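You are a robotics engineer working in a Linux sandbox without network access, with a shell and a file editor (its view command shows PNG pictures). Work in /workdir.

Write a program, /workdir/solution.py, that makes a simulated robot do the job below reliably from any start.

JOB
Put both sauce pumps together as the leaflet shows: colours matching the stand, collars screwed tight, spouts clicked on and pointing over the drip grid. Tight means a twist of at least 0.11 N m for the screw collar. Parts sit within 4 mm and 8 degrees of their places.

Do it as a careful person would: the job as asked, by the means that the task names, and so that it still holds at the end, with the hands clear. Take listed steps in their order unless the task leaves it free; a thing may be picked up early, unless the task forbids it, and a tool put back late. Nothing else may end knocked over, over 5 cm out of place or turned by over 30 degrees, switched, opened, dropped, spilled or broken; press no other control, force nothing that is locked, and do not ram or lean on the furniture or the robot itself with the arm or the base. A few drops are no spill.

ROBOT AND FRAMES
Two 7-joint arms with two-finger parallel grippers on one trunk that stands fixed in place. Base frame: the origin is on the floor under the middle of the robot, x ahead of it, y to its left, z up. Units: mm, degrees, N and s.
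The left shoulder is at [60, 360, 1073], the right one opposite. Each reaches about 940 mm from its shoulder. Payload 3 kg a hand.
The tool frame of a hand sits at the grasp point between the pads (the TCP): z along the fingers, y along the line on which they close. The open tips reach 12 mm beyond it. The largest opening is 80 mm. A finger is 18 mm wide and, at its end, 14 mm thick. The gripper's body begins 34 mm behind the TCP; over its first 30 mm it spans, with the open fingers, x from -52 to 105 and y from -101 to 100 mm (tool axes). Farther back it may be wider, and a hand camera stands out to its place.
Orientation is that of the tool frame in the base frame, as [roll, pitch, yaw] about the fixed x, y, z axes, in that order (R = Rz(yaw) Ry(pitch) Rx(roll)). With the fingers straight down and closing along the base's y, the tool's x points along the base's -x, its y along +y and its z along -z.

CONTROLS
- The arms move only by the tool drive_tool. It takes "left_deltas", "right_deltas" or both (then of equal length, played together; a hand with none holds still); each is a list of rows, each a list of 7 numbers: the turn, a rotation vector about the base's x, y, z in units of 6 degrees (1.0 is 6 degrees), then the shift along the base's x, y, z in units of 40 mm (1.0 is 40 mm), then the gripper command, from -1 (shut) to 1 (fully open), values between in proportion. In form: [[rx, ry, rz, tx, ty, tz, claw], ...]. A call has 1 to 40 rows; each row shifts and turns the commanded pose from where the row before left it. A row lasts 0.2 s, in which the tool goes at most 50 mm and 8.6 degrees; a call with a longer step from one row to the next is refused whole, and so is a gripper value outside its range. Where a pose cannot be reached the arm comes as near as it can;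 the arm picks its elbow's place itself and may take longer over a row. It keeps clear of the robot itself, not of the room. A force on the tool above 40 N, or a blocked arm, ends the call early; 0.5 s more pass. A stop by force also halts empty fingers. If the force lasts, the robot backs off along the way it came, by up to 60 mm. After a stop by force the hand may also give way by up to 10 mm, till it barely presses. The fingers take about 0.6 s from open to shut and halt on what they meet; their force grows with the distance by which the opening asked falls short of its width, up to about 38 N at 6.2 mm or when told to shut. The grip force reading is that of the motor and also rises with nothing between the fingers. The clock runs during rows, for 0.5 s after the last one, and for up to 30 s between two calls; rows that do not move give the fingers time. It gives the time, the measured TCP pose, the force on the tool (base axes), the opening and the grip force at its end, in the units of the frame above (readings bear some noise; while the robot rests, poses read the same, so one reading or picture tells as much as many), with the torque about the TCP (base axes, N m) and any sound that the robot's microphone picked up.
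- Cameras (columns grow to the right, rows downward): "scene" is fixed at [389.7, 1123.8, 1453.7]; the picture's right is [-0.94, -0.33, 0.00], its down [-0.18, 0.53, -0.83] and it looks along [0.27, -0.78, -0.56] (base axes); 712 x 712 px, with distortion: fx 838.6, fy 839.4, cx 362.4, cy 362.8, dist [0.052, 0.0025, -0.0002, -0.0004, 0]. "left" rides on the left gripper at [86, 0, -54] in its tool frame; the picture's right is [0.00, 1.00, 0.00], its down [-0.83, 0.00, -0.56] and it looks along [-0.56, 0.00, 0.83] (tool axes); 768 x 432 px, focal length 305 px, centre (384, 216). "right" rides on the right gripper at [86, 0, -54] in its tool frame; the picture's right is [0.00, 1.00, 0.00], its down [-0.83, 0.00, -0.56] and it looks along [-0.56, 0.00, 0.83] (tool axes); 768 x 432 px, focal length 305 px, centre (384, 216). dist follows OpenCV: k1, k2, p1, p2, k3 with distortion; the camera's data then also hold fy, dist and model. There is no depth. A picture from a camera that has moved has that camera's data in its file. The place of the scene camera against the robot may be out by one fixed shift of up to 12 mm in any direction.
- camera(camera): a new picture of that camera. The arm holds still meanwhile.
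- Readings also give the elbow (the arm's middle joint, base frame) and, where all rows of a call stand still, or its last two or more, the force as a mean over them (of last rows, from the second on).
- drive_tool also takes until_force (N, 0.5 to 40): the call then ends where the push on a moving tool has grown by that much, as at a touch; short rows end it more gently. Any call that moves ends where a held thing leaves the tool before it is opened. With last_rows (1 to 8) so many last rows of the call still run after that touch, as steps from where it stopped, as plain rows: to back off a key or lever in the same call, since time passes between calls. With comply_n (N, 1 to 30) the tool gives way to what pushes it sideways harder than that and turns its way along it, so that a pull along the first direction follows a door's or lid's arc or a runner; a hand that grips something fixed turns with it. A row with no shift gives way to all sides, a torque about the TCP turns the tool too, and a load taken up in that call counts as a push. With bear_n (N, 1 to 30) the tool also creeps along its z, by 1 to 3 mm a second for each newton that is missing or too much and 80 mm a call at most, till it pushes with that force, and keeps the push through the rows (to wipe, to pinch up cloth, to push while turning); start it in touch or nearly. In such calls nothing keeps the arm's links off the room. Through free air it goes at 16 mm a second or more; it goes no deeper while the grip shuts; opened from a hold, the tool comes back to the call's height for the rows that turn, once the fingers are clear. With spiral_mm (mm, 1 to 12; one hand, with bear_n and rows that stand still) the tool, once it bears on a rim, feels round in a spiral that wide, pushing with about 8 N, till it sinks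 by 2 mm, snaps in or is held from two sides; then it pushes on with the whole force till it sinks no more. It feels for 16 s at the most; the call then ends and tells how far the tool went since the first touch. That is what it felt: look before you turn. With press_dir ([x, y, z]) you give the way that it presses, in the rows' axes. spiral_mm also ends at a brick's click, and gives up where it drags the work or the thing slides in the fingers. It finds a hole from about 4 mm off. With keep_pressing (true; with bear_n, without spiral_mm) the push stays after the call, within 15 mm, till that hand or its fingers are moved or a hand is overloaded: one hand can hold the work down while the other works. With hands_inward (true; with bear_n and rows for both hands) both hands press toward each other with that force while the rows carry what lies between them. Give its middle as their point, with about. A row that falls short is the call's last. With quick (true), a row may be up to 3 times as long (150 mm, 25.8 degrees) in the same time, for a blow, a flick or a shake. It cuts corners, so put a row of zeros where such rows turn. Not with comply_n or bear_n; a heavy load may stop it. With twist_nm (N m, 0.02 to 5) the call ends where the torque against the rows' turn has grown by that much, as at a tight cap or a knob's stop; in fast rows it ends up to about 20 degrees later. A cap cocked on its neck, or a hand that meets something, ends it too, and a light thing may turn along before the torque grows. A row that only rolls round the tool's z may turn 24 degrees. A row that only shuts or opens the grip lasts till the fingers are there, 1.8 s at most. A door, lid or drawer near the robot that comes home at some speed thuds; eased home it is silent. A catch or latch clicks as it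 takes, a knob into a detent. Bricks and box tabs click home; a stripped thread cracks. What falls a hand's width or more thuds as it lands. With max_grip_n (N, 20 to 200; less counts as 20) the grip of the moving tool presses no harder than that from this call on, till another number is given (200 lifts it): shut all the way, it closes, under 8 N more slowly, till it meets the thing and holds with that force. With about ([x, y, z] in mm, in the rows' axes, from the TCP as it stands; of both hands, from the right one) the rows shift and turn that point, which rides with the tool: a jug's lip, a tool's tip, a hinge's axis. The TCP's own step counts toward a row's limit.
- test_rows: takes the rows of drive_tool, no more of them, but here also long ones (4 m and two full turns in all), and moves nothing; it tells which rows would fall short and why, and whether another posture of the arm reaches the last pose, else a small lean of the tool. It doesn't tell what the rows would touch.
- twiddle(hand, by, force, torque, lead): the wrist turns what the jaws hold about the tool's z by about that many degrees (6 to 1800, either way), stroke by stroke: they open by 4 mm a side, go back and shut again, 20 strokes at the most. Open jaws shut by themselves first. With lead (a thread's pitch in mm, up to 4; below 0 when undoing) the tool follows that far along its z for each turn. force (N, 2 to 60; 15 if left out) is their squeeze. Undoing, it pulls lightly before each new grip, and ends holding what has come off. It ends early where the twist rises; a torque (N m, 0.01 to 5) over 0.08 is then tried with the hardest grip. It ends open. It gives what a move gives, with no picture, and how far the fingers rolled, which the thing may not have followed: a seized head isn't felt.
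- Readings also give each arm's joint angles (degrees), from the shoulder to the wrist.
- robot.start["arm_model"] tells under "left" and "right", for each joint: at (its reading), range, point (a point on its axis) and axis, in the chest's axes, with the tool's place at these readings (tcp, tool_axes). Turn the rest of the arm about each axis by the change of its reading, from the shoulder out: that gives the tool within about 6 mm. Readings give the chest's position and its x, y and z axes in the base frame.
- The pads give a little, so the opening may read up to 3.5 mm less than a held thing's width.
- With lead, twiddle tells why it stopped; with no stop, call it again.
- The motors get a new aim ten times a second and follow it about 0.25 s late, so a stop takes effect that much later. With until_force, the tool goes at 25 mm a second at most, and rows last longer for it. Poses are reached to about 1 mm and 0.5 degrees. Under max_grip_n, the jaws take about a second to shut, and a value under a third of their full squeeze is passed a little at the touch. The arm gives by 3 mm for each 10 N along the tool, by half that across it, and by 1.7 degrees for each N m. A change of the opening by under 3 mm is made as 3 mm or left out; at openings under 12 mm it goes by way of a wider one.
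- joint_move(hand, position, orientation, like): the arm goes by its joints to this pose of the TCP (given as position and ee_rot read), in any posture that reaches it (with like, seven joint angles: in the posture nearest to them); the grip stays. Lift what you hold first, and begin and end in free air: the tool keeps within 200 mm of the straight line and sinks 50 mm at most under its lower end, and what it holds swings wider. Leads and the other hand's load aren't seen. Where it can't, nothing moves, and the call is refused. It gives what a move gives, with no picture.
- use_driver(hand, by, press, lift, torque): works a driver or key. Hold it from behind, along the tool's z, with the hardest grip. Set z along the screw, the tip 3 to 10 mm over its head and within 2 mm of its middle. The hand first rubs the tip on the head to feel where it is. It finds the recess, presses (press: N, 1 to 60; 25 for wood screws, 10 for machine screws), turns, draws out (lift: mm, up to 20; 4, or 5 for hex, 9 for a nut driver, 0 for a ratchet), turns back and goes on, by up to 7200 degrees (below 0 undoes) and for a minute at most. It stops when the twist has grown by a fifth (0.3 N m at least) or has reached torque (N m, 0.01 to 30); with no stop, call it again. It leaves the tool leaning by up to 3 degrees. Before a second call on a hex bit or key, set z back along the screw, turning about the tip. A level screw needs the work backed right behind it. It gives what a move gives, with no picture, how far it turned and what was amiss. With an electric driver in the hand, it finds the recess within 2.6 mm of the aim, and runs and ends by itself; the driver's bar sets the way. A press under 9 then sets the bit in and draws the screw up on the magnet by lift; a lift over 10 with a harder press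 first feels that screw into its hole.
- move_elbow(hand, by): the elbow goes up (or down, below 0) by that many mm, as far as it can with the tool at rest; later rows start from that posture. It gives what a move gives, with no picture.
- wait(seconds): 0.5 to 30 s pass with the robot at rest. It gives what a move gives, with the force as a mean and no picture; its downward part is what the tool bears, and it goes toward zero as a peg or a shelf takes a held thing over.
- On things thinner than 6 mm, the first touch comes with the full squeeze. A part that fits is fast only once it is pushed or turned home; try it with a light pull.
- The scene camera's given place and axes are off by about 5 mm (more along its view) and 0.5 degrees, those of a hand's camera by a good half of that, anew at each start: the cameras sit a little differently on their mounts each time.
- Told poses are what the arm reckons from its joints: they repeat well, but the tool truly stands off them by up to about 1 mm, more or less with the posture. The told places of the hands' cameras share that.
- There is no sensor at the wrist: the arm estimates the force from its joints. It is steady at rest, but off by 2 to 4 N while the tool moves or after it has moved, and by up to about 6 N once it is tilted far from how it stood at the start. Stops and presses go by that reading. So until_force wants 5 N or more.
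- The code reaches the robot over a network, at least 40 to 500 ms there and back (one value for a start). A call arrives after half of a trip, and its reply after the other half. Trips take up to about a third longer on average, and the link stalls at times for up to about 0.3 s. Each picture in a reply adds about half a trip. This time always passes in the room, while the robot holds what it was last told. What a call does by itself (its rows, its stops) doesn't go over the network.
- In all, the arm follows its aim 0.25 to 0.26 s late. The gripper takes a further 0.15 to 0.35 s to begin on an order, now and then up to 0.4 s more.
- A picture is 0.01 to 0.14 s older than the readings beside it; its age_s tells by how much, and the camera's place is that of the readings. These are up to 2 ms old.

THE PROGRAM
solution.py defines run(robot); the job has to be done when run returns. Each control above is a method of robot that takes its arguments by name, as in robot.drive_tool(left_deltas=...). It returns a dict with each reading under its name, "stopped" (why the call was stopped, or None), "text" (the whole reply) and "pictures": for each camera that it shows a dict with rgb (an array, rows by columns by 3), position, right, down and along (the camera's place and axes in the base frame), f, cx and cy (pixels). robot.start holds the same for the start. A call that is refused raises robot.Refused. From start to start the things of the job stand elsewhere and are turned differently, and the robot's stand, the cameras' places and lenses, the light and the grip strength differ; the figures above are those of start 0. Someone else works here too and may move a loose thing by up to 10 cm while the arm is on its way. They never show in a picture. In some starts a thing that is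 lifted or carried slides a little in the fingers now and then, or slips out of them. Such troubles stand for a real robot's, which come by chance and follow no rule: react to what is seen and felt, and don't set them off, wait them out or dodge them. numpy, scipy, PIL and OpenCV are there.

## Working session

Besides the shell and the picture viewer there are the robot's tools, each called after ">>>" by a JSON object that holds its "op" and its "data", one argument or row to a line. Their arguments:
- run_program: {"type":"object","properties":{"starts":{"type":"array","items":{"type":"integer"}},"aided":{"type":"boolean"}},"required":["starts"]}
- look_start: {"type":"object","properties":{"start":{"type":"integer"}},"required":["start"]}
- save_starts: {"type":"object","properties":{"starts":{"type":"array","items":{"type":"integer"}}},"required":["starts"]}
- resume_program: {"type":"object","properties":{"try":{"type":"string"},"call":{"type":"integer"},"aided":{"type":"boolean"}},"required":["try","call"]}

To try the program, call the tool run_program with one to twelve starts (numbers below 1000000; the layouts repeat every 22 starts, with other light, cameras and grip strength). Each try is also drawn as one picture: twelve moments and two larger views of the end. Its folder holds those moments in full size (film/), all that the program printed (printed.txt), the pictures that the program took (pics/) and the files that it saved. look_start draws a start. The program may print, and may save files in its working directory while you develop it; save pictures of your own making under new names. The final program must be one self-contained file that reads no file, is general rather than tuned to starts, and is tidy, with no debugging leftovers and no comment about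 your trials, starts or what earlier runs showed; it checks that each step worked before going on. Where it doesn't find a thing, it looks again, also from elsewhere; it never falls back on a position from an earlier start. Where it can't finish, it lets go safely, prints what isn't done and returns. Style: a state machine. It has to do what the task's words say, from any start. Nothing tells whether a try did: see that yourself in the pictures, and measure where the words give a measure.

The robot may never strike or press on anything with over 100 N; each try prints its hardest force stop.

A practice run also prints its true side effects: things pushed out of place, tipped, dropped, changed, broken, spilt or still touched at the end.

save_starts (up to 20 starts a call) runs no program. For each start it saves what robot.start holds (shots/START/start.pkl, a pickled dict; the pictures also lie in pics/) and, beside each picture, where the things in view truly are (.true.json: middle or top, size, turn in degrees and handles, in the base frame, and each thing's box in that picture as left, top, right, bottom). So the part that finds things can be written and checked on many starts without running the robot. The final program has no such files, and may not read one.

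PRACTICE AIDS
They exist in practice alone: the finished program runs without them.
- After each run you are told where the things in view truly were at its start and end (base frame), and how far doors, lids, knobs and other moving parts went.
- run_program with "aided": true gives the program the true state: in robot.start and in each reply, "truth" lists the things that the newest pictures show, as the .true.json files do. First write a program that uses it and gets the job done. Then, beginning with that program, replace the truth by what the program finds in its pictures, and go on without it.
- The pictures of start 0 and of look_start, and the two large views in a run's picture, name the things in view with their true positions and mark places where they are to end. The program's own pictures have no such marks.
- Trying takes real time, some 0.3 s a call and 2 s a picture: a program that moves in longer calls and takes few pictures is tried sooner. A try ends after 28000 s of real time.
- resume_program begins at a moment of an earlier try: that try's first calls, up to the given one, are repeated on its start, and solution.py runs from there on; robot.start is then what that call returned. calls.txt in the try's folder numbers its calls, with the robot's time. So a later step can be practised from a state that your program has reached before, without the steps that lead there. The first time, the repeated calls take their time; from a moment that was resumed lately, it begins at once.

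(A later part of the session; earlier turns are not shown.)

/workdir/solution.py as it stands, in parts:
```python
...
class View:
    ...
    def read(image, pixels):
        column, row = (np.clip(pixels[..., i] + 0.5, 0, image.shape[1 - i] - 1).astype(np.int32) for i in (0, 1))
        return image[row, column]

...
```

>>> {"op": "run_program", "data": {
  "starts": [290,291,292,293,294,295,296,297,298,299,300,301]
}}

```text
start 290: the program ran to its end; ended at 1176 s after 644 calls; force stops 0; side effects: none; picture: runs/035_start290/film.png
truly, at the start (base frame, mm): pump stand middle [715.0, 203.0, 765.0], turned 179.0 degrees; sesame oil jar middle [821.0, 557.0, 793.0], turned 147.0 degrees; pump barrel middle [849.0, 376.0, 766.0], turned -170.0 degrees; valve ball middle [607.0, 613.0, 755.0], turned -37.0 degrees; pump spring middle [692.0, 687.0, 748.0], turned -178.0 degrees; pump plunger middle [608.0, 504.0, 779.0], turned 127.0 degrees; soy sauce jar middle [920.0, -270.0, 789.0], turned 127.0 degrees; pump barrel middle [818.0, -39.0, 767.0], turned -105.0 degrees; valve ball middle [653.0, -177.0, 755.0], turned -172.0 degrees; pump spring middle [629.0, 11.0, 765.0], turned 23.0 degrees; pump plunger middle [712.0, -51.0, 779.0], turned 36.0 degrees; screw collar middle [708.0, 531.0, 757.0], turned 121.0 degrees; sesame oil spout middle [641.0, 369.0, 756.0], turned -116.0 degrees; screw collar middle [783.0, -139.0, 757.0], turned 103.0 degrees; soy sauce spout middle [713.0, 32.0, 753.0], turned -54.0 degrees; pump rack middle [758.0, 515.0, 782.0], turned -90.0 degrees
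truly, at the end (base frame, mm): pump stand middle [715.0, 203.0, 765.0], turned 179.0 degrees; sesame oil jar middle [761.0, 183.0, 793.0], turned 178.0 degrees; pump barrel middle [761.0, 183.0, 813.0], turned -2.0 degrees; pump plunger middle [762.0, 184.0, 876.0], turned -11.0 degrees; soy sauce jar middle [668.0, 184.0, 793.0], turned 179.0 degrees; pump barrel middle [668.0, 185.0, 813.0], turned -1.0 degrees; pump plunger middle [668.0, 186.0, 876.0], turned -164.0 degrees; screw collar middle [761.0, 183.0, 861.0], turned -153.0 degrees; sesame oil spout middle [762.0, 211.0, 908.0], turned -178.0 degrees; screw collar middle [668.0, 185.0, 861.0], turned 137.0 degrees; soy sauce spout middle [669.0, 215.0, 907.0], turned 179.0 degrees
Setback: the stand is no longer where it was
Setback: the collar is no longer where it was
Setback: the soy sauce spout did not go in
Both pumps are put together.

start 291: the program ran to its end; ended at 1269 s after 627 calls; force stops 0; side effects: none; picture: runs/035_start291/film.png
truly, at the start (base frame, mm): pump stand middle [749.0, 163.0, 765.0], turned 146.0 degrees; sesame oil jar middle [952.0, 540.0, 789.0], turned 166.0 degrees; pump barrel middle [809.0, 337.0, 767.0], turned -6.0 degrees; valve ball middle [621.0, 540.0, 755.0], turned 149.0 degrees; pump spring middle [748.0, 419.0, 765.0], turned 107.0 degrees; pump plunger middle [786.0, 440.0, 779.0], turned -85.0 degrees; soy sauce jar middle [857.0, -329.0, 789.0], turned -64.0 degrees; pump barrel middle [812.0, -33.0, 767.0], turned 17.0 degrees; valve ball middle [771.0, -110.0, 755.0], turned 160.0 degrees; pump spring middle [602.0, -134.0, 765.0], turned 180.0 degrees; pump plunger middle [736.0, 33.0, 747.0], turned 5.0 degrees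; screw collar middle [635.0, 358.0, 757.0], turned 45.0 degrees; sesame oil spout middle [638.0, 603.0, 759.0], turned -96.0 degrees; screw collar middle [592.0, -17.0, 754.0], turned -165.0 degrees; soy sauce spout middle [696.0, -183.0, 759.0], turned 37.0 degrees; pump rack middle [752.0, -159.0, 782.0], turned -84.0 degrees
truly, at the end (base frame, mm): pump stand middle [749.0, 163.0, 765.0], turned 146.0 degrees; sesame oil jar middle [776.0, 120.0, 793.0], turned 144.0 degrees; pump barrel middle [700.0, 172.0, 813.0], turned -37.0 degrees; pump plunger middle [775.0, 121.0, 876.0], turned -116.0 degrees; soy sauce jar middle [700.0, 172.0, 793.0], turned -37.0 degrees; pump barrel middle [776.0, 120.0, 813.0], turned -35.0 degrees; pump plunger middle [700.0, 174.0, 876.0], turned 4.0 degrees; screw collar middle [776.0, 120.0, 861.0], turned 143.0 degrees; sesame oil spout middle [790.0, 144.0, 908.0], turned 145.0 degrees; screw collar middle [700.0, 172.0, 861.0], turned -85.0 degrees; soy sauce spout middle [715.0, 197.0, 907.0], turned 145.0 degrees
Setback: the sesame oil jar did not go in
Setback: the plunger slipped out of the fingers
Both pumps are put together.

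start 292: the program ran to its end; ended at 1140 s after 608 calls; force stops 0; side effects: none; picture: runs/035_start292/film.png
truly, at the start (base frame, mm): pump stand middle [787.0, 174.0, 765.0], turned 87.0 degrees; sesame oil jar middle [907.0, 596.0, 793.0], turned -11.0 degrees; pump barrel middle [833.0, 413.0, 774.0], turned -64.0 degrees; valve ball middle [637.0, 365.0, 755.0], turned 154.0 degrees; pump spring middle [616.0, 480.0, 765.0], turned 109.0 degrees; pump plunger middle [618.0, 305.0, 771.0], turned 55.0 degrees; soy sauce jar middle [884.0, -311.0, 790.0], turned 140.0 degrees; pump barrel middle [864.0, -17.0, 767.0], turned 5.0 degrees; valve ball middle [634.0, 4.0, 755.0], turned -82.0 degrees; pump spring middle [739.0, -252.0, 765.0], turned -27.0 degrees; pump plunger middle [605.0, -174.0, 779.0], turned -79.0 degrees; screw collar middle [759.0, 331.0, 755.0], turned 178.0 degrees; sesame oil spout middle [714.0, 591.0, 759.0], turned -18.0 degrees; screw collar middle [719.0, -65.0, 757.0], turned -3.0 degrees; soy sauce spout middle [690.0, 15.0, 759.0], turned -143.0 degrees; pump rack middle [751.0, -135.0, 782.0], turned -90.0 degrees
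truly, at the end (base frame, mm): pump stand middle [787.0, 174.0, 765.0], turned 87.0 degrees; sesame oil jar middle [765.0, 129.0, 793.0], turned -95.0 degrees; pump barrel middle [766.0, 130.0, 813.0], turned -95.0 degrees; pump plunger middle [767.0, 130.0, 876.0], turned 143.0 degrees; soy sauce jar middle [770.0, 222.0, 793.0], turned 86.0 degrees; pump barrel middle [770.0, 222.0, 813.0], turned -94.0 degrees; pump plunger middle [771.0, 222.0, 876.0], turned -115.0 degrees; screw collar middle [770.0, 222.0, 861.0], turned 125.0 degrees; sesame oil spout middle [796.0, 128.0, 907.0], turned 85.0 degrees; screw collar middle [766.0, 130.0, 861.0], turned 28.0 degrees; soy sauce spout middle [798.0, 221.0, 908.0], turned 85.0 degrees
Both pumps are put together.

start 293: the program ran to its end; ended at 1206 s after 625 calls; force stops 0; side effects: none; picture: runs/035_start293/film.png
truly, at the start (base frame, mm): pump stand middle [737.0, 154.0, 765.0], turned 176.0 degrees; sesame oil jar middle [840.0, 337.0, 790.0], turned -66.0 degrees; pump barrel middle [847.0, 559.0, 767.0], turned -60.0 degrees; valve ball middle [589.0, 477.0, 755.0], turned 42.0 degrees; pump spring middle [754.0, 550.0, 765.0], turned 161.0 degrees; pump plunger middle [625.0, 462.0, 779.0], turned -23.0 degrees; soy sauce jar middle [819.0, -269.0, 789.0], turned -82.0 degrees; pump barrel middle [839.0, -129.0, 767.0], turned 67.0 degrees; valve ball middle [712.0, -115.0, 755.0], turned -72.0 degrees; pump spring middle [740.0, 36.0, 765.0], turned -136.0 degrees; pump plunger middle [696.0, 36.0, 779.0], turned 170.0 degrees; screw collar middle [615.0, 358.0, 755.0], turned -122.0 degrees; sesame oil spout middle [713.0, 478.0, 759.0], turned -173.0 degrees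; screw collar middle [589.0, 49.0, 754.0], turned 7.0 degrees; soy sauce spout middle [660.0, -89.0, 759.0], turned -1.0 degrees; pump rack middle [758.0, -95.0, 782.0], turned -90.0 degrees
truly, at the end (base frame, mm): pump stand middle [737.0, 154.0, 765.0], turned 176.0 degrees; sesame oil jar middle [781.0, 131.0, 793.0], turned -6.0 degrees; pump barrel middle [689.0, 137.0, 813.0], turned -5.0 degrees; pump plunger middle [781.0, 131.0, 876.0], turned -46.0 degrees; soy sauce jar middle [689.0, 137.0, 793.0], turned -6.0 degrees; pump barrel middle [781.0, 130.0, 813.0], turned -6.0 degrees; screw collar middle [781.0, 130.0, 861.0], turned 42.0 degrees; sesame oil spout middle [783.0, 160.0, 907.0], turned 175.0 degrees; screw collar middle [689.0, 137.0, 861.0], turned 15.0 degrees; soy sauce spout middle [690.0, 167.0, 907.0], turned 175.0 degrees; pump rack middle [733.0, 510.0, 782.0], turned -91.0 degrees
Setback: the sesame oil spout is no longer where it was
Setback: the left arm was stopped on its way
Setback: the sesame oil spout slipped out of the fingers
Both pumps are put together.

start 294: the program ran to its end; ended at 1186 s after 591 calls; force stops 0; side effects: none; picture: runs/035_start294/film.png
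truly, at the start (base frame, mm): pump stand middle [735.0, 157.0, 765.0], turned -165.0 degrees; sesame oil jar middle [819.0, 461.0, 793.0], turned -35.0 degrees; pump barrel middle [911.0, 295.0, 793.0], turned 1.0 degrees; valve ball middle [586.0, 481.0, 747.0], turned 134.0 degrees; pump spring middle [651.0, 443.0, 765.0], turned -108.0 degrees; pump plunger middle [707.0, 554.0, 779.0], turned 99.0 degrees; soy sauce jar middle [853.0, -326.0, 790.0], turned -127.0 degrees; pump barrel middle [793.0, -19.0, 766.0], turned -29.0 degrees; valve ball middle [679.0, -290.0, 755.0], turned 148.0 degrees; pump spring middle [774.0, -125.0, 765.0], turned 115.0 degrees; pump plunger middle [589.0, -202.0, 779.0], turned -76.0 degrees; screw collar middle [588.0, 381.0, 756.0], turned -109.0 degrees; sesame oil spout middle [632.0, 319.0, 759.0], turned 77.0 degrees; screw collar middle [627.0, -80.0, 757.0], turned 80.0 degrees; soy sauce spout middle [702.0, -5.0, 756.0], turned 50.0 degrees; pump rack middle [755.0, -151.0, 782.0], turned -93.0 degrees
truly, at the end (base frame, mm): pump stand middle [735.0, 157.0, 765.0], turned -165.0 degrees; sesame oil jar middle [784.0, 149.0, 793.0], turned 12.0 degrees; pump barrel middle [784.0, 149.0, 813.0], turned 13.0 degrees; pump plunger middle [783.0, 150.0, 876.0], turned -4.0 degrees; soy sauce jar middle [695.0, 126.0, 793.0], turned 13.0 degrees; pump barrel middle [695.0, 126.0, 813.0], turned 14.0 degrees; pump plunger middle [694.0, 127.0, 876.0], turned 144.0 degrees; screw collar middle [695.0, 126.0, 861.0], turned -36.0 degrees; sesame oil spout middle [776.0, 177.0, 908.0], turned -168.0 degrees; screw collar middle [784.0, 149.0, 861.0], turned -10.0 degrees; soy sauce spout middle [685.0, 153.0, 908.0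], turned -165.0 degrees
Setback: the sesame oil jar slipped out of the fingers
Both pumps are put together.

start 295: the program ran to its end; ended at 1075 s after 551 calls; force stops 0; side effects: none; picture: runs/035_start295/film.png
truly, at the start (base frame, mm): pump stand middle [726.0, 208.0, 765.0], turned 173.0 degrees; sesame oil jar middle [842.0, 599.0, 793.0], turned 99.0 degrees; pump barrel middle [812.0, 408.0, 793.0], turned 5.0 degrees; valve ball middle [754.0, 456.0, 755.0], turned -15.0 degrees; pump spring middle [609.0, 538.0, 765.0], turned 103.0 degrees; pump plunger middle [578.0, 627.0, 747.0], turned -106.0 degrees; soy sauce jar middle [922.0, -237.0, 793.0], turned -53.0 degrees; pump barrel middle [874.0, -100.0, 767.0], turned -28.0 degrees; valve ball middle [626.0, 27.0, 755.0], turned 108.0 degrees; pump spring middle [646.0, -81.0, 765.0], turned 158.0 degrees; pump plunger middle [747.0, -179.0, 779.0], turned 6.0 degrees; screw collar middle [658.0, 491.0, 757.0], turned -10.0 degrees; sesame oil spout middle [711.0, 580.0, 759.0], turned -108.0 degrees; screw collar middle [785.0, -255.0, 755.0], turned -55.0 degrees; soy sauce spout middle [697.0, -12.0, 759.0], turned -157.0 degrees; pump rack middle [787.0, -101.0, 782.0], turned -90.0 degrees
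truly, at the end (base frame, mm): pump stand middle [726.0, 208.0, 765.0], turned 173.0 degrees; sesame oil jar middle [770.0, 183.0, 793.0], turned 172.0 degrees; pump barrel middle [769.0, 182.0, 813.0], turned 173.0 degrees; pump plunger middle [677.0, 194.0, 876.0], turned 78.0 degrees; soy sauce jar middle [678.0, 193.0, 793.0], turned -9.0 degrees; pump barrel middle [678.0, 193.0, 813.0], turned -8.0 degrees; pump plunger middle [769.0, 183.0, 876.0], turned -117.0 degrees; screw collar middle [769.0, 182.0, 861.0], turned -33.0 degrees; sesame oil spout middle [772.0, 211.0, 907.0], turned 171.0 degrees; screw collar middle [678.0, 193.0, 861.0], turned 73.0 degrees; soy sauce spout middle [681.0, 222.0, 908.0], turned 172.0 degrees
Both pumps are put together.

start 296: the program ran to its end; ended at 1249 s after 641 calls; force stops 0; side effects: none; picture: runs/035_start296/film.png
truly, at the start (base frame, mm): pump stand middle [760.0, 217.0, 765.0], turned -7.0 degrees; sesame oil jar middle [890.0, 385.0, 793.0], turned -14.0 degrees; pump barrel middle [807.0, 664.0, 766.0], turned -146.0 degrees; valve ball middle [737.0, 304.0, 747.0], turned -111.0 degrees; pump spring middle [669.0, 463.0, 765.0], turned -38.0 degrees; pump plunger middle [781.0, 510.0, 779.0], turned -136.0 degrees; soy sauce jar middle [885.0, -190.0, 793.0], turned -88.0 degrees; pump barrel middle [899.0, -269.0, 793.0], turned -82.0 degrees; valve ball middle [705.0, 45.0, 747.0], turned -155.0 degrees; pump spring middle [741.0, -241.0, 765.0], turned 33.0 degrees; pump plunger middle [677.0, -253.0, 779.0], turned 65.0 degrees; screw collar middle [610.0, 422.0, 757.0], turned -110.0 degrees; sesame oil spout middle [689.0, 575.0, 759.0], turned 6.0 degrees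; screw collar middle [624.0, -122.0, 757.0], turned -12.0 degrees; soy sauce spout middle [636.0, 59.0, 754.0], turned -153.0 degrees; pump rack middle [782.0, -108.0, 782.0], turned -88.0 degrees
truly, at the end (base frame, mm): pump stand middle [760.0, 217.0, 765.0], turned -7.0 degrees; sesame oil jar middle [717.0, 242.0, 793.0], turned -9.0 degrees; pump barrel middle [717.0, 242.0, 813.0], turned -8.0 degrees; pump plunger middle [717.0, 241.0, 876.0], turned 79.0 degrees; soy sauce jar middle [808.0, 231.0, 793.0], turned 171.0 degrees; pump barrel middle [808.0, 231.0, 813.0], turned -8.0 degrees; pump plunger middle [808.0, 230.0, 876.0], turned 14.0 degrees; screw collar middle [717.0, 242.0, 861.0], turned -31.0 degrees; sesame oil spout middle [714.0, 213.0, 908.0], turned -9.0 degrees; screw collar middle [808.0, 231.0, 861.0], turned -47.0 degrees; soy sauce spout middle [803.0, 203.0, 908.0], turned -8.0 degrees; pump rack middle [746.0, 528.0, 782.0], turned -90.0 degrees
Setback: the soy sauce jar slipped out of the fingers
Setback: the barrel is no longer where it was
Both pumps are put together.

start 297: the program ran to its end; ended at 1107 s after 560 calls; force stops 0; side effects: none; picture: runs/035_start297/film.png
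truly, at the start (base frame, mm): pump stand middle [753.0, 199.0, 765.0], turned -162.0 degrees; sesame oil jar middle [855.0, 674.0, 793.0], turned 44.0 degrees; pump barrel middle [881.0, 377.0, 793.0], turned 121.0 degrees; valve ball middle [754.0, 336.0, 747.0], turned 51.0 degrees; pump spring middle [632.0, 507.0, 765.0], turned -15.0 degrees; pump plunger middle [622.0, 462.0, 779.0], turned -169.0 degrees; soy sauce jar middle [826.0, -95.0, 793.0], turned 125.0 degrees; pump barrel middle [818.0, -268.0, 793.0], turned -16.0 degrees; valve ball middle [624.0, 33.0, 755.0], turned -41.0 degrees; pump spring middle [770.0, -15.0, 765.0], turned -26.0 degrees; pump plunger middle [746.0, 92.0, 747.0], turned -69.0 degrees; screw collar middle [719.0, 563.0, 757.0], turned 95.0 degrees; sesame oil spout middle [599.0, 610.0, 753.0], turned 68.0 degrees; screw collar middle [624.0, -39.0, 757.0], turned 81.0 degrees; soy sauce spout middle [687.0, -217.0, 759.0], turned 74.0 degrees; pump rack middle [758.0, -95.0, 782.0], turned -90.0 degrees
truly, at the end (base frame, mm): pump stand middle [753.0, 199.0, 765.0], turned -162.0 degrees; sesame oil jar middle [804.0, 194.0, 793.0], turned 16.0 degrees; pump barrel middle [804.0, 194.0, 813.0], turned 17.0 degrees; pump plunger middle [803.0, 195.0, 876.0], turned -88.0 degrees; soy sauce jar middle [715.0, 166.0, 793.0], turned -164.0 degrees; pump barrel middle [715.0, 166.0, 813.0], turned 17.0 degrees; pump plunger middle [714.0, 167.0, 876.0], turned 1.0 degrees; screw collar middle [715.0, 166.0, 861.0], turned -101.0 degrees; sesame oil spout middle [795.0, 222.0, 907.0], turned -163.0 degrees; screw collar middle [804.0, 194.0, 861.0], turned 79.0 degrees; soy sauce spout middle [705.0, 194.0, 907.0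], turned -162.0 degrees
Both pumps are put together.

start 298: the program ran to its end; ended at 1009 s after 518 calls; force stops 0; side effects: none; picture: runs/035_start298/film.png
truly, at the start (base frame, mm): pump stand middle [669.0, 202.0, 765.0], turned -108.0 degrees; sesame oil jar middle [846.0, 640.0, 793.0], turned 158.0 degrees; pump barrel middle [829.0, 349.0, 793.0], turned 97.0 degrees; valve ball middle [783.0, 414.0, 755.0], turned 140.0 degrees; pump spring middle [718.0, 509.0, 765.0], turned 104.0 degrees; pump plunger middle [619.0, 645.0, 779.0], turned -116.0 degrees; soy sauce jar middle [812.0, -271.0, 790.0], turned 147.0 degrees; pump barrel middle [805.0, -158.0, 767.0], turned -175.0 degrees; valve ball middle [743.0, 45.0, 755.0], turned 140.0 degrees; pump spring middle [613.0, -79.0, 765.0], turned 136.0 degrees; pump plunger middle [665.0, -159.0, 779.0], turned 50.0 degrees; screw collar middle [641.0, 600.0, 757.0], turned -1.0 degrees; sesame oil spout middle [737.0, 633.0, 759.0], turned 121.0 degrees; screw collar middle [649.0, -11.0, 757.0], turned 148.0 degrees; soy sauce spout middle [599.0, -190.0, 753.0], turned 102.0 degrees; pump rack middle [748.0, -97.0, 782.0], turned -87.0 degrees
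truly, at the end (base frame, mm): pump stand middle [669.0, 202.0, 765.0], turned -108.0 degrees; sesame oil jar middle [702.0, 239.0, 793.0], turned -110.0 degrees; pump barrel middle [702.0, 239.0, 813.0], turned 71.0 degrees; pump plunger middle [701.0, 240.0, 876.0], turned 63.0 degrees; soy sauce jar middle [673.0, 152.0, 793.0], turned -110.0 degrees; pump barrel middle [673.0, 152.0, 813.0], turned 69.0 degrees; pump plunger middle [672.0, 153.0, 876.0], turned 156.0 degrees; screw collar middle [702.0, 239.0, 861.0], turned -27.0 degrees; sesame oil spout middle [674.0, 249.0, 907.0], turned -109.0 degrees; screw collar middle [673.0, 152.0, 861.0], turned 159.0 degrees; soy sauce spout middle [646.0, 165.0, 908.0], turned -111.0 degrees
Both pumps are put together.

start 299: the program ran to its end; ended at 1212 s after 557 calls; force stops 0; side effects: none; picture: runs/035_start299/film.png
truly, at the start (base frame, mm): pump stand middle [747.0, 220.0, 765.0], turned -179.0 degrees; sesame oil jar middle [929.0, 626.0, 793.0], turned 110.0 degrees; pump barrel middle [841.0, 375.0, 767.0], turned -7.0 degrees; valve ball middle [663.0, 490.0, 755.0], turned -141.0 degrees; pump spring middle [657.0, 443.0, 765.0], turned 112.0 degrees; pump plunger middle [585.0, 368.0, 771.0], turned 148.0 degrees; soy sauce jar middle [855.0, -242.0, 793.0], turned -132.0 degrees; pump barrel middle [869.0, -120.0, 767.0], turned 161.0 degrees; valve ball middle [760.0, -240.0, 755.0], turned -162.0 degrees; pump spring middle [726.0, -179.0, 765.0], turned 16.0 degrees; pump plunger middle [726.0, -21.0, 779.0], turned -100.0 degrees; screw collar middle [731.0, 648.0, 757.0], turned -103.0 degrees; sesame oil spout middle [643.0, 633.0, 759.0], turned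 -92.0 degrees; screw collar middle [667.0, 29.0, 757.0], turned 26.0 degrees; soy sauce spout middle [616.0, -220.0, 753.0], turned 45.0 degrees; pump rack middle [778.0, -112.0, 782.0], turned -90.0 degrees
truly, at the end (base frame, mm): pump stand middle [747.0, 220.0, 765.0], turned -179.0 degrees; sesame oil jar middle [794.0, 202.0, 793.0], turned -1.0 degrees; pump barrel middle [701.0, 200.0, 813.0], turned 0.0 degrees; pump plunger middle [794.0, 203.0, 876.0], turned 73.0 degrees; soy sauce jar middle [702.0, 200.0, 793.0], turned 179.0 degrees; pump barrel middle [794.0, 201.0, 813.0], turned 0.0 degrees; pump plunger middle [702.0, 201.0, 876.0], turned 179.0 degrees; screw collar middle [701.0, 200.0, 861.0], turned 144.0 degrees; sesame oil spout middle [794.0, 231.0, 907.0], turned -180.0 degrees; screw collar middle [794.0, 201.0, 861.0], turned -139.0 degrees; soy sauce spout middle [702.0, 229.0, 907.0], turned -177.0 degrees
Both pumps are put together.

start 300: the program ran to its end; ended at 1065 s after 522 calls; force stops 0; side effects: none; picture: runs/035_start300/film.png
truly, at the start (base frame, mm): pump stand middle [681.0, 203.0, 765.0], turned -74.0 degrees; sesame oil jar middle [937.0, 340.0, 785.0], turned -52.0 degrees; pump barrel middle [831.0, 675.0, 793.0], turned 117.0 degrees; valve ball middle [630.0, 599.0, 755.0], turned -56.0 degrees; pump spring middle [699.0, 550.0, 765.0], turned 144.0 degrees; pump plunger middle [681.0, 442.0, 779.0], turned -110.0 degrees; soy sauce jar middle [822.0, -287.0, 785.0], turned -93.0 degrees; pump barrel middle [817.0, 17.0, 767.0], turned 159.0 degrees; valve ball middle [666.0, -64.0, 755.0], turned 52.0 degrees; pump spring middle [719.0, -62.0, 765.0], turned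 136.0 degrees; pump plunger middle [641.0, -209.0, 779.0], turned -173.0 degrees; screw collar middle [769.0, 366.0, 757.0], turned 3.0 degrees; sesame oil spout middle [613.0, 511.0, 759.0], turned 0.0 degrees; screw collar middle [583.0, -203.0, 755.0], turned -100.0 degrees; soy sauce spout middle [723.0, -235.0, 759.0], turned 78.0 degrees; pump rack middle [758.0, -95.0, 782.0], turned -90.0 degrees
truly, at the end (base frame, mm): pump stand middle [681.0, 203.0, 765.0], turned -74.0 degrees; sesame oil jar middle [688.0, 252.0, 793.0], turned 104.0 degrees; pump barrel middle [688.0, 252.0, 813.0], turned -74.0 degrees; pump plunger middle [687.0, 253.0, 876.0], turned 58.0 degrees; soy sauce jar middle [713.0, 165.0, 793.0], turned -76.0 degrees; pump barrel middle [713.0, 164.0, 813.0], turned 105.0 degrees; pump plunger middle [712.0, 165.0, 876.0], turned -31.0 degrees; screw collar middle [713.0, 164.0, 861.0], turned 77.0 degrees; sesame oil spout middle [660.0, 245.0, 907.0], turned -73.0 degrees; screw collar middle [688.0, 252.0, 861.0], turned -107.0 degrees; soy sauce spout middle [685.0, 158.0, 908.0], turned -76.0 degrees
Both pumps are put together.

start 301: the program ran to its end; ended at 1284 s after 670 calls; force stops 0; side effects: none; picture: runs/035_start301/film.png
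truly, at the start (base frame, mm): pump stand middle [712.0, 214.0, 765.0], turned 12.0 degrees; sesame oil jar middle [863.0, 568.0, 793.0], turned -92.0 degrees; pump barrel middle [826.0, 418.0, 767.0], turned -60.0 degrees; valve ball middle [776.0, 568.0, 755.0], turned -151.0 degrees; pump spring middle [741.0, 608.0, 765.0], turned 44.0 degrees; pump plunger middle [717.0, 527.0, 779.0], turned -4.0 degrees; soy sauce jar middle [843.0, -100.0, 793.0], turned -78.0 degrees; pump barrel middle [873.0, 11.0, 767.0], turned 138.0 degrees; valve ball middle [610.0, -111.0, 755.0], turned -79.0 degrees; pump spring middle [794.0, -183.0, 765.0], turned 94.0 degrees; pump plunger middle [586.0, 15.0, 771.0], turned -120.0 degrees; screw collar middle [755.0, 669.0, 755.0], turned 145.0 degrees; sesame oil spout middle [634.0, 684.0, 750.0], turned 164.0 degrees; screw collar middle [667.0, -158.0, 757.0], turned 133.0 degrees; soy sauce spout middle [708.0, -244.0, 759.0], turned 34.0 degrees; pump rack middle [775.0, -94.0, 782.0], turned -91.0 degrees
truly, at the end (base frame, mm): pump stand middle [712.0, 214.0, 765.0], turned 12.0 degrees; sesame oil jar middle [663.0, 225.0, 793.0], turned 12.0 degrees; pump barrel middle [753.0, 244.0, 813.0], turned 12.0 degrees; pump plunger middle [664.0, 225.0, 876.0], turned 15.0 degrees; soy sauce jar middle [753.0, 245.0, 793.0], turned 12.0 degrees; pump barrel middle [663.0, 226.0, 813.0], turned -168.0 degrees; pump plunger middle [754.0, 244.0, 876.0], turned -156.0 degrees; screw collar middle [753.0, 244.0, 861.0], turned 50.0 degrees; sesame oil spout middle [670.0, 197.0, 907.0], turned 12.0 degrees; screw collar middle [663.0, 226.0, 861.0], turned -159.0 degrees; soy sauce spout middle [760.0, 217.0, 908.0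], turned 11.0 degrees
Setback: the plunger slipped out of the fingers
Setback: the sesame oil spout has turned between the fingers
Both pumps are put together.
```

```bash
cd /workdir; md5sum solution.py; cat > tmp/g6.py <<'E'
import numpy as np
# stand x,y,yaw | per pump (sesame, soy): jar, barrel, collar, spout as x,y[,yaw]; copied from the reply of run 035
D={290:((715,203,179),[((761,183,178),(761,183,-2),(761,183),(762,211,-178)),((668,184,179),(668,185,-1),(668,185),(669,215,179))]),
291:((749,163,146),[((776,120,144),(776,120,-35),(776,120),(790,144,145)),((700,172,-37),(700,172,-37),(700,172),(715,197,145))]),
292:((787,174,87),[((765,129,-95),(766,130,-95),(766,130),(796,128,85)),((770,222,86),(770,222,-94),(770,222),(798,221,85))]),
293:((737,154,176),[((781,131,-6),(781,130,-6),(781,130),(783,160,175)),((689,137,-6),(689,137,-5),(689,137),(690,167,175))]),
294:((735,157,-165),[((784,149,12),(784,149,13),(784,149),(776,177,-168)),((695,126,13),(695,126,14),(695,126),(685,153,-165))]),
295:((726,208,173),[((770,183,172),(769,182,173),(769,182),(772,211,171)),((678,193,-9),(678,193,-8),(678,193),(681,222,172))]),
296:((760,217,-7),[((717,242,-9),(717,242,-8),(717,242),(714,213,-9)),((808,231,171),(808,231,-8),(808,231),(803,203,-8))]),
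297:((753,199,-162),[((804,194,16),(804,194,17),(804,194),(795,222,-163)),((715,166,-164),(715,166,17),(715,166),(705,194,-162))]),
298:((669,202,-108),[((702,239,-110),(702,239,71),(702,239),(674,249,-109)),((673,152,-110),(673,152,69),(673,152),(646,165,-111))]),
299:((747,220,-179),[((794,202,-1),(794,201,0),(794,201),(794,231,-180)),((702,200,179),(701,200,0),(701,200),(702,229,-177))]),
300:((681,203,-74),[((688,252,104),(688,252,-74),(688,252),(660,245,-73)),((713,165,-76),(713,164,105),(713,164),(685,158,-76))]),
301:((712,214,12),[((663,225,12),(663,226,-168),(663,226),(670,197,12)),((753,245,12),(753,244,12),(753,244),(760,217,11))])}
w=lambda a,p:(a+p/2)%p-p/2
for s,((x,y,a),P) in D.items():
    c,n=np.cos(np.radians(a)),np.sin(np.radians(a)); R=np.array([[c,-n],[n,c]]); out=[]
    for px,(j,b,co,sp) in zip((-46,46),P):
        loc=lambda q:(np.array(q[:2])-(x,y))@R-(px,20)
        out.append(f"jar/barrel/collar off {max(np.linalg.norm(loc(q)) for q in (j,b,co)):.1f} mm, yaw {max(abs(w(j[2]-a,180)),abs(w(b[2]-a,180))):.0f}; spout at {loc(sp).round(1)} yaw {w(sp[2]-a,360):.0f}")
    print(s,' | '.join(out))
E
python tmp/g6.py; ls runs/035_start290
```

```text
5f940aa3233a0569f7bca9358f0a2c1c  solution.py
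290 jar/barrel/collar off 0.9 mm, yaw 1; spout at [ -0.9 -28.8] yaw 3 | jar/barrel/collar off 1.4 mm, yaw 0; spout at [  0.2 -31.2] yaw 0
291 jar/barrel/collar off 0.7 mm, yaw 2; spout at [  1.4 -27.2] yaw -1 | jar/barrel/collar off 0.3 mm, yaw 3; spout at [  1.2 -29.2] yaw -1
292 jar/barrel/collar off 1.6 mm, yaw 2; spout at [  0.5 -31.4] yaw -2 | jar/barrel/collar off 1.2 mm, yaw 1; spout at [  1.5 -28.5] yaw -2
293 jar/barrel/collar off 1.0 mm, yaw 2; spout at [  0.5 -29.2] yaw -1 | jar/barrel/collar off 0.8 mm, yaw 2; spout at [  1.8 -29.7] yaw -1
294 jar/barrel/collar off 0.8 mm, yaw 3; spout at [  1.2 -28.7] yaw -3 | jar/barrel/collar off 0.8 mm, yaw 2; spout at [  3.3 -29.1] yaw 0
295 jar/barrel/collar off 0.9 mm, yaw 1; spout at [  0.7 -28.6] yaw -2 | jar/barrel/collar off 0.8 mm, yaw 2; spout at [  0.4 -28.4] yaw -1
296 jar/barrel/collar off 0.5 mm, yaw 2; spout at [  0.8 -29.6] yaw -2 | jar/barrel/collar off 0.3 mm, yaw 2; spout at [ -1.6 -28.7] yaw -1
297 jar/barrel/collar off 1.1 mm, yaw 2; spout at [ -1.1 -28.9] yaw -1 | jar/barrel/collar off 0.5 mm, yaw 2; spout at [  1.2 -30.1] yaw 0
298 jar/barrel/collar off 0.6 mm, yaw 2; spout at [ -0.2 -29.8] yaw -1 | jar/barrel/collar off 0.8 mm, yaw 3; spout at [ -3.7 -30.4] yaw -3
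299 jar/barrel/collar off 1.4 mm, yaw 2; spout at [ -1.2 -30.2] yaw -1 | jar/barrel/collar off 1.0 mm, yaw 2; spout at [ -1.2 -29.8] yaw 2
300 jar/barrel/collar off 0.9 mm, yaw 2; spout at [ -0.2 -28.6] yaw 1 | jar/barrel/collar off 0.7 mm, yaw 2; spout at [ -1.6 -28.6] yaw -2
301 jar/barrel/collar off 2.0 mm, yaw 0; spout at [  1.4 -27.9] yaw 0 | jar/barrel/collar off 1.9 mm, yaw 0; spout at [  1.6 -27. ] yaw -1
calls.txt
film
film.png
pics
printed.txt
solution.py
```

View /workdir/runs/035_start293/film.png

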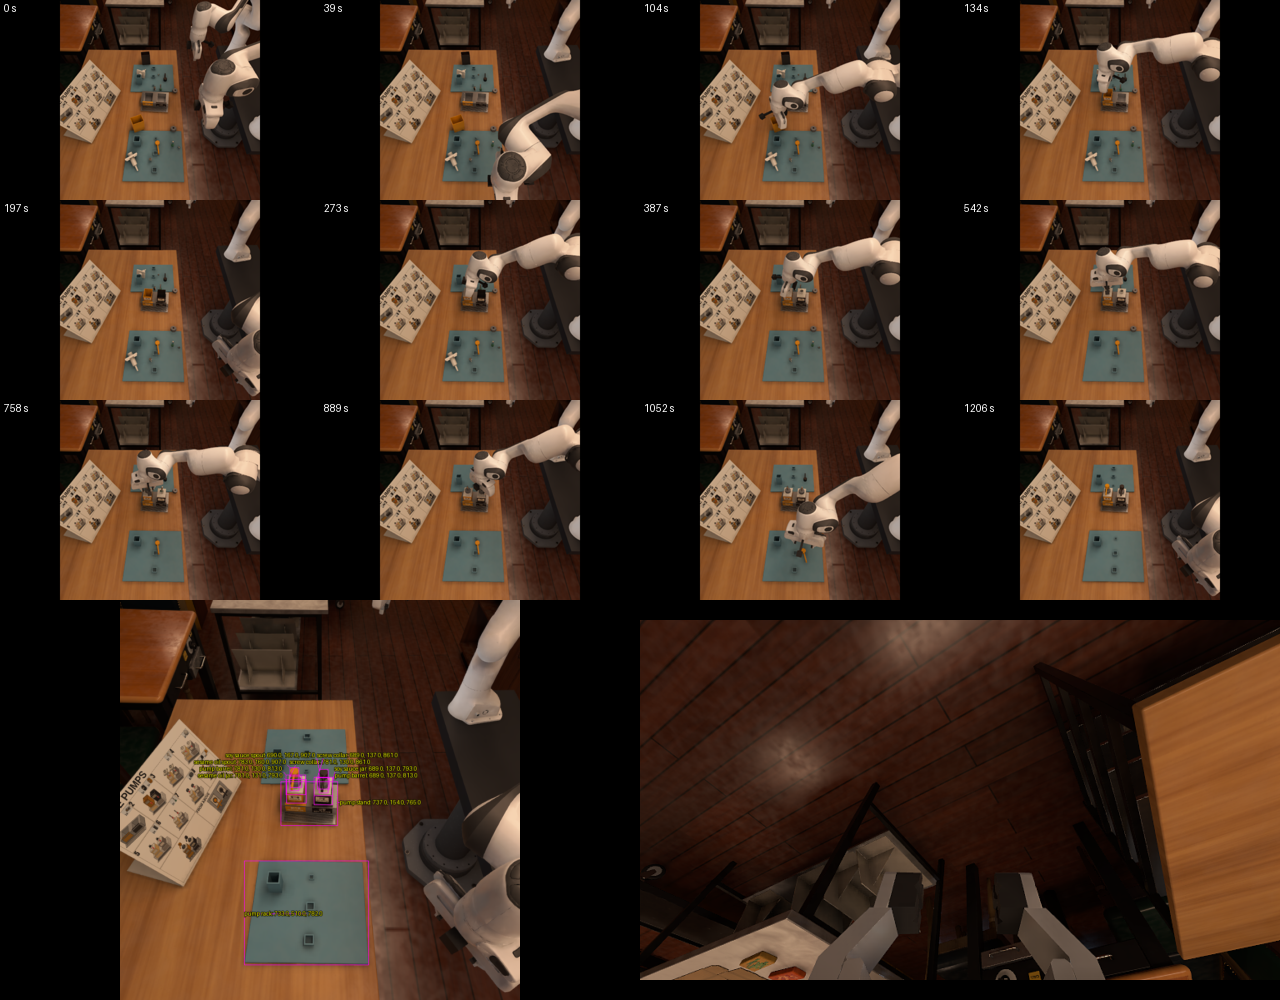

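```bash
cd /workdir && md5sum solution.py tmp/final_035.py && wc -l solution.py && python -c "import ast;ast.parse(open('solution.py').read());print('parses')" && grep -nE "open\(|np\.load|pickle|imread|imwrite|truth" solution.py | head; ls runs | tail -12
```

```text
5f940aa3233a0569f7bca9358f0a2c1c  solution.py
5f940aa3233a0569f7bca9358f0a2c1c  tmp/final_035.py
2236 solution.py
parses
035_start290
035_start291
035_start292
035_start293
035_start294
035_start295
035_start296
035_start297
035_start298
035_start299
035_start300
035_start301
```

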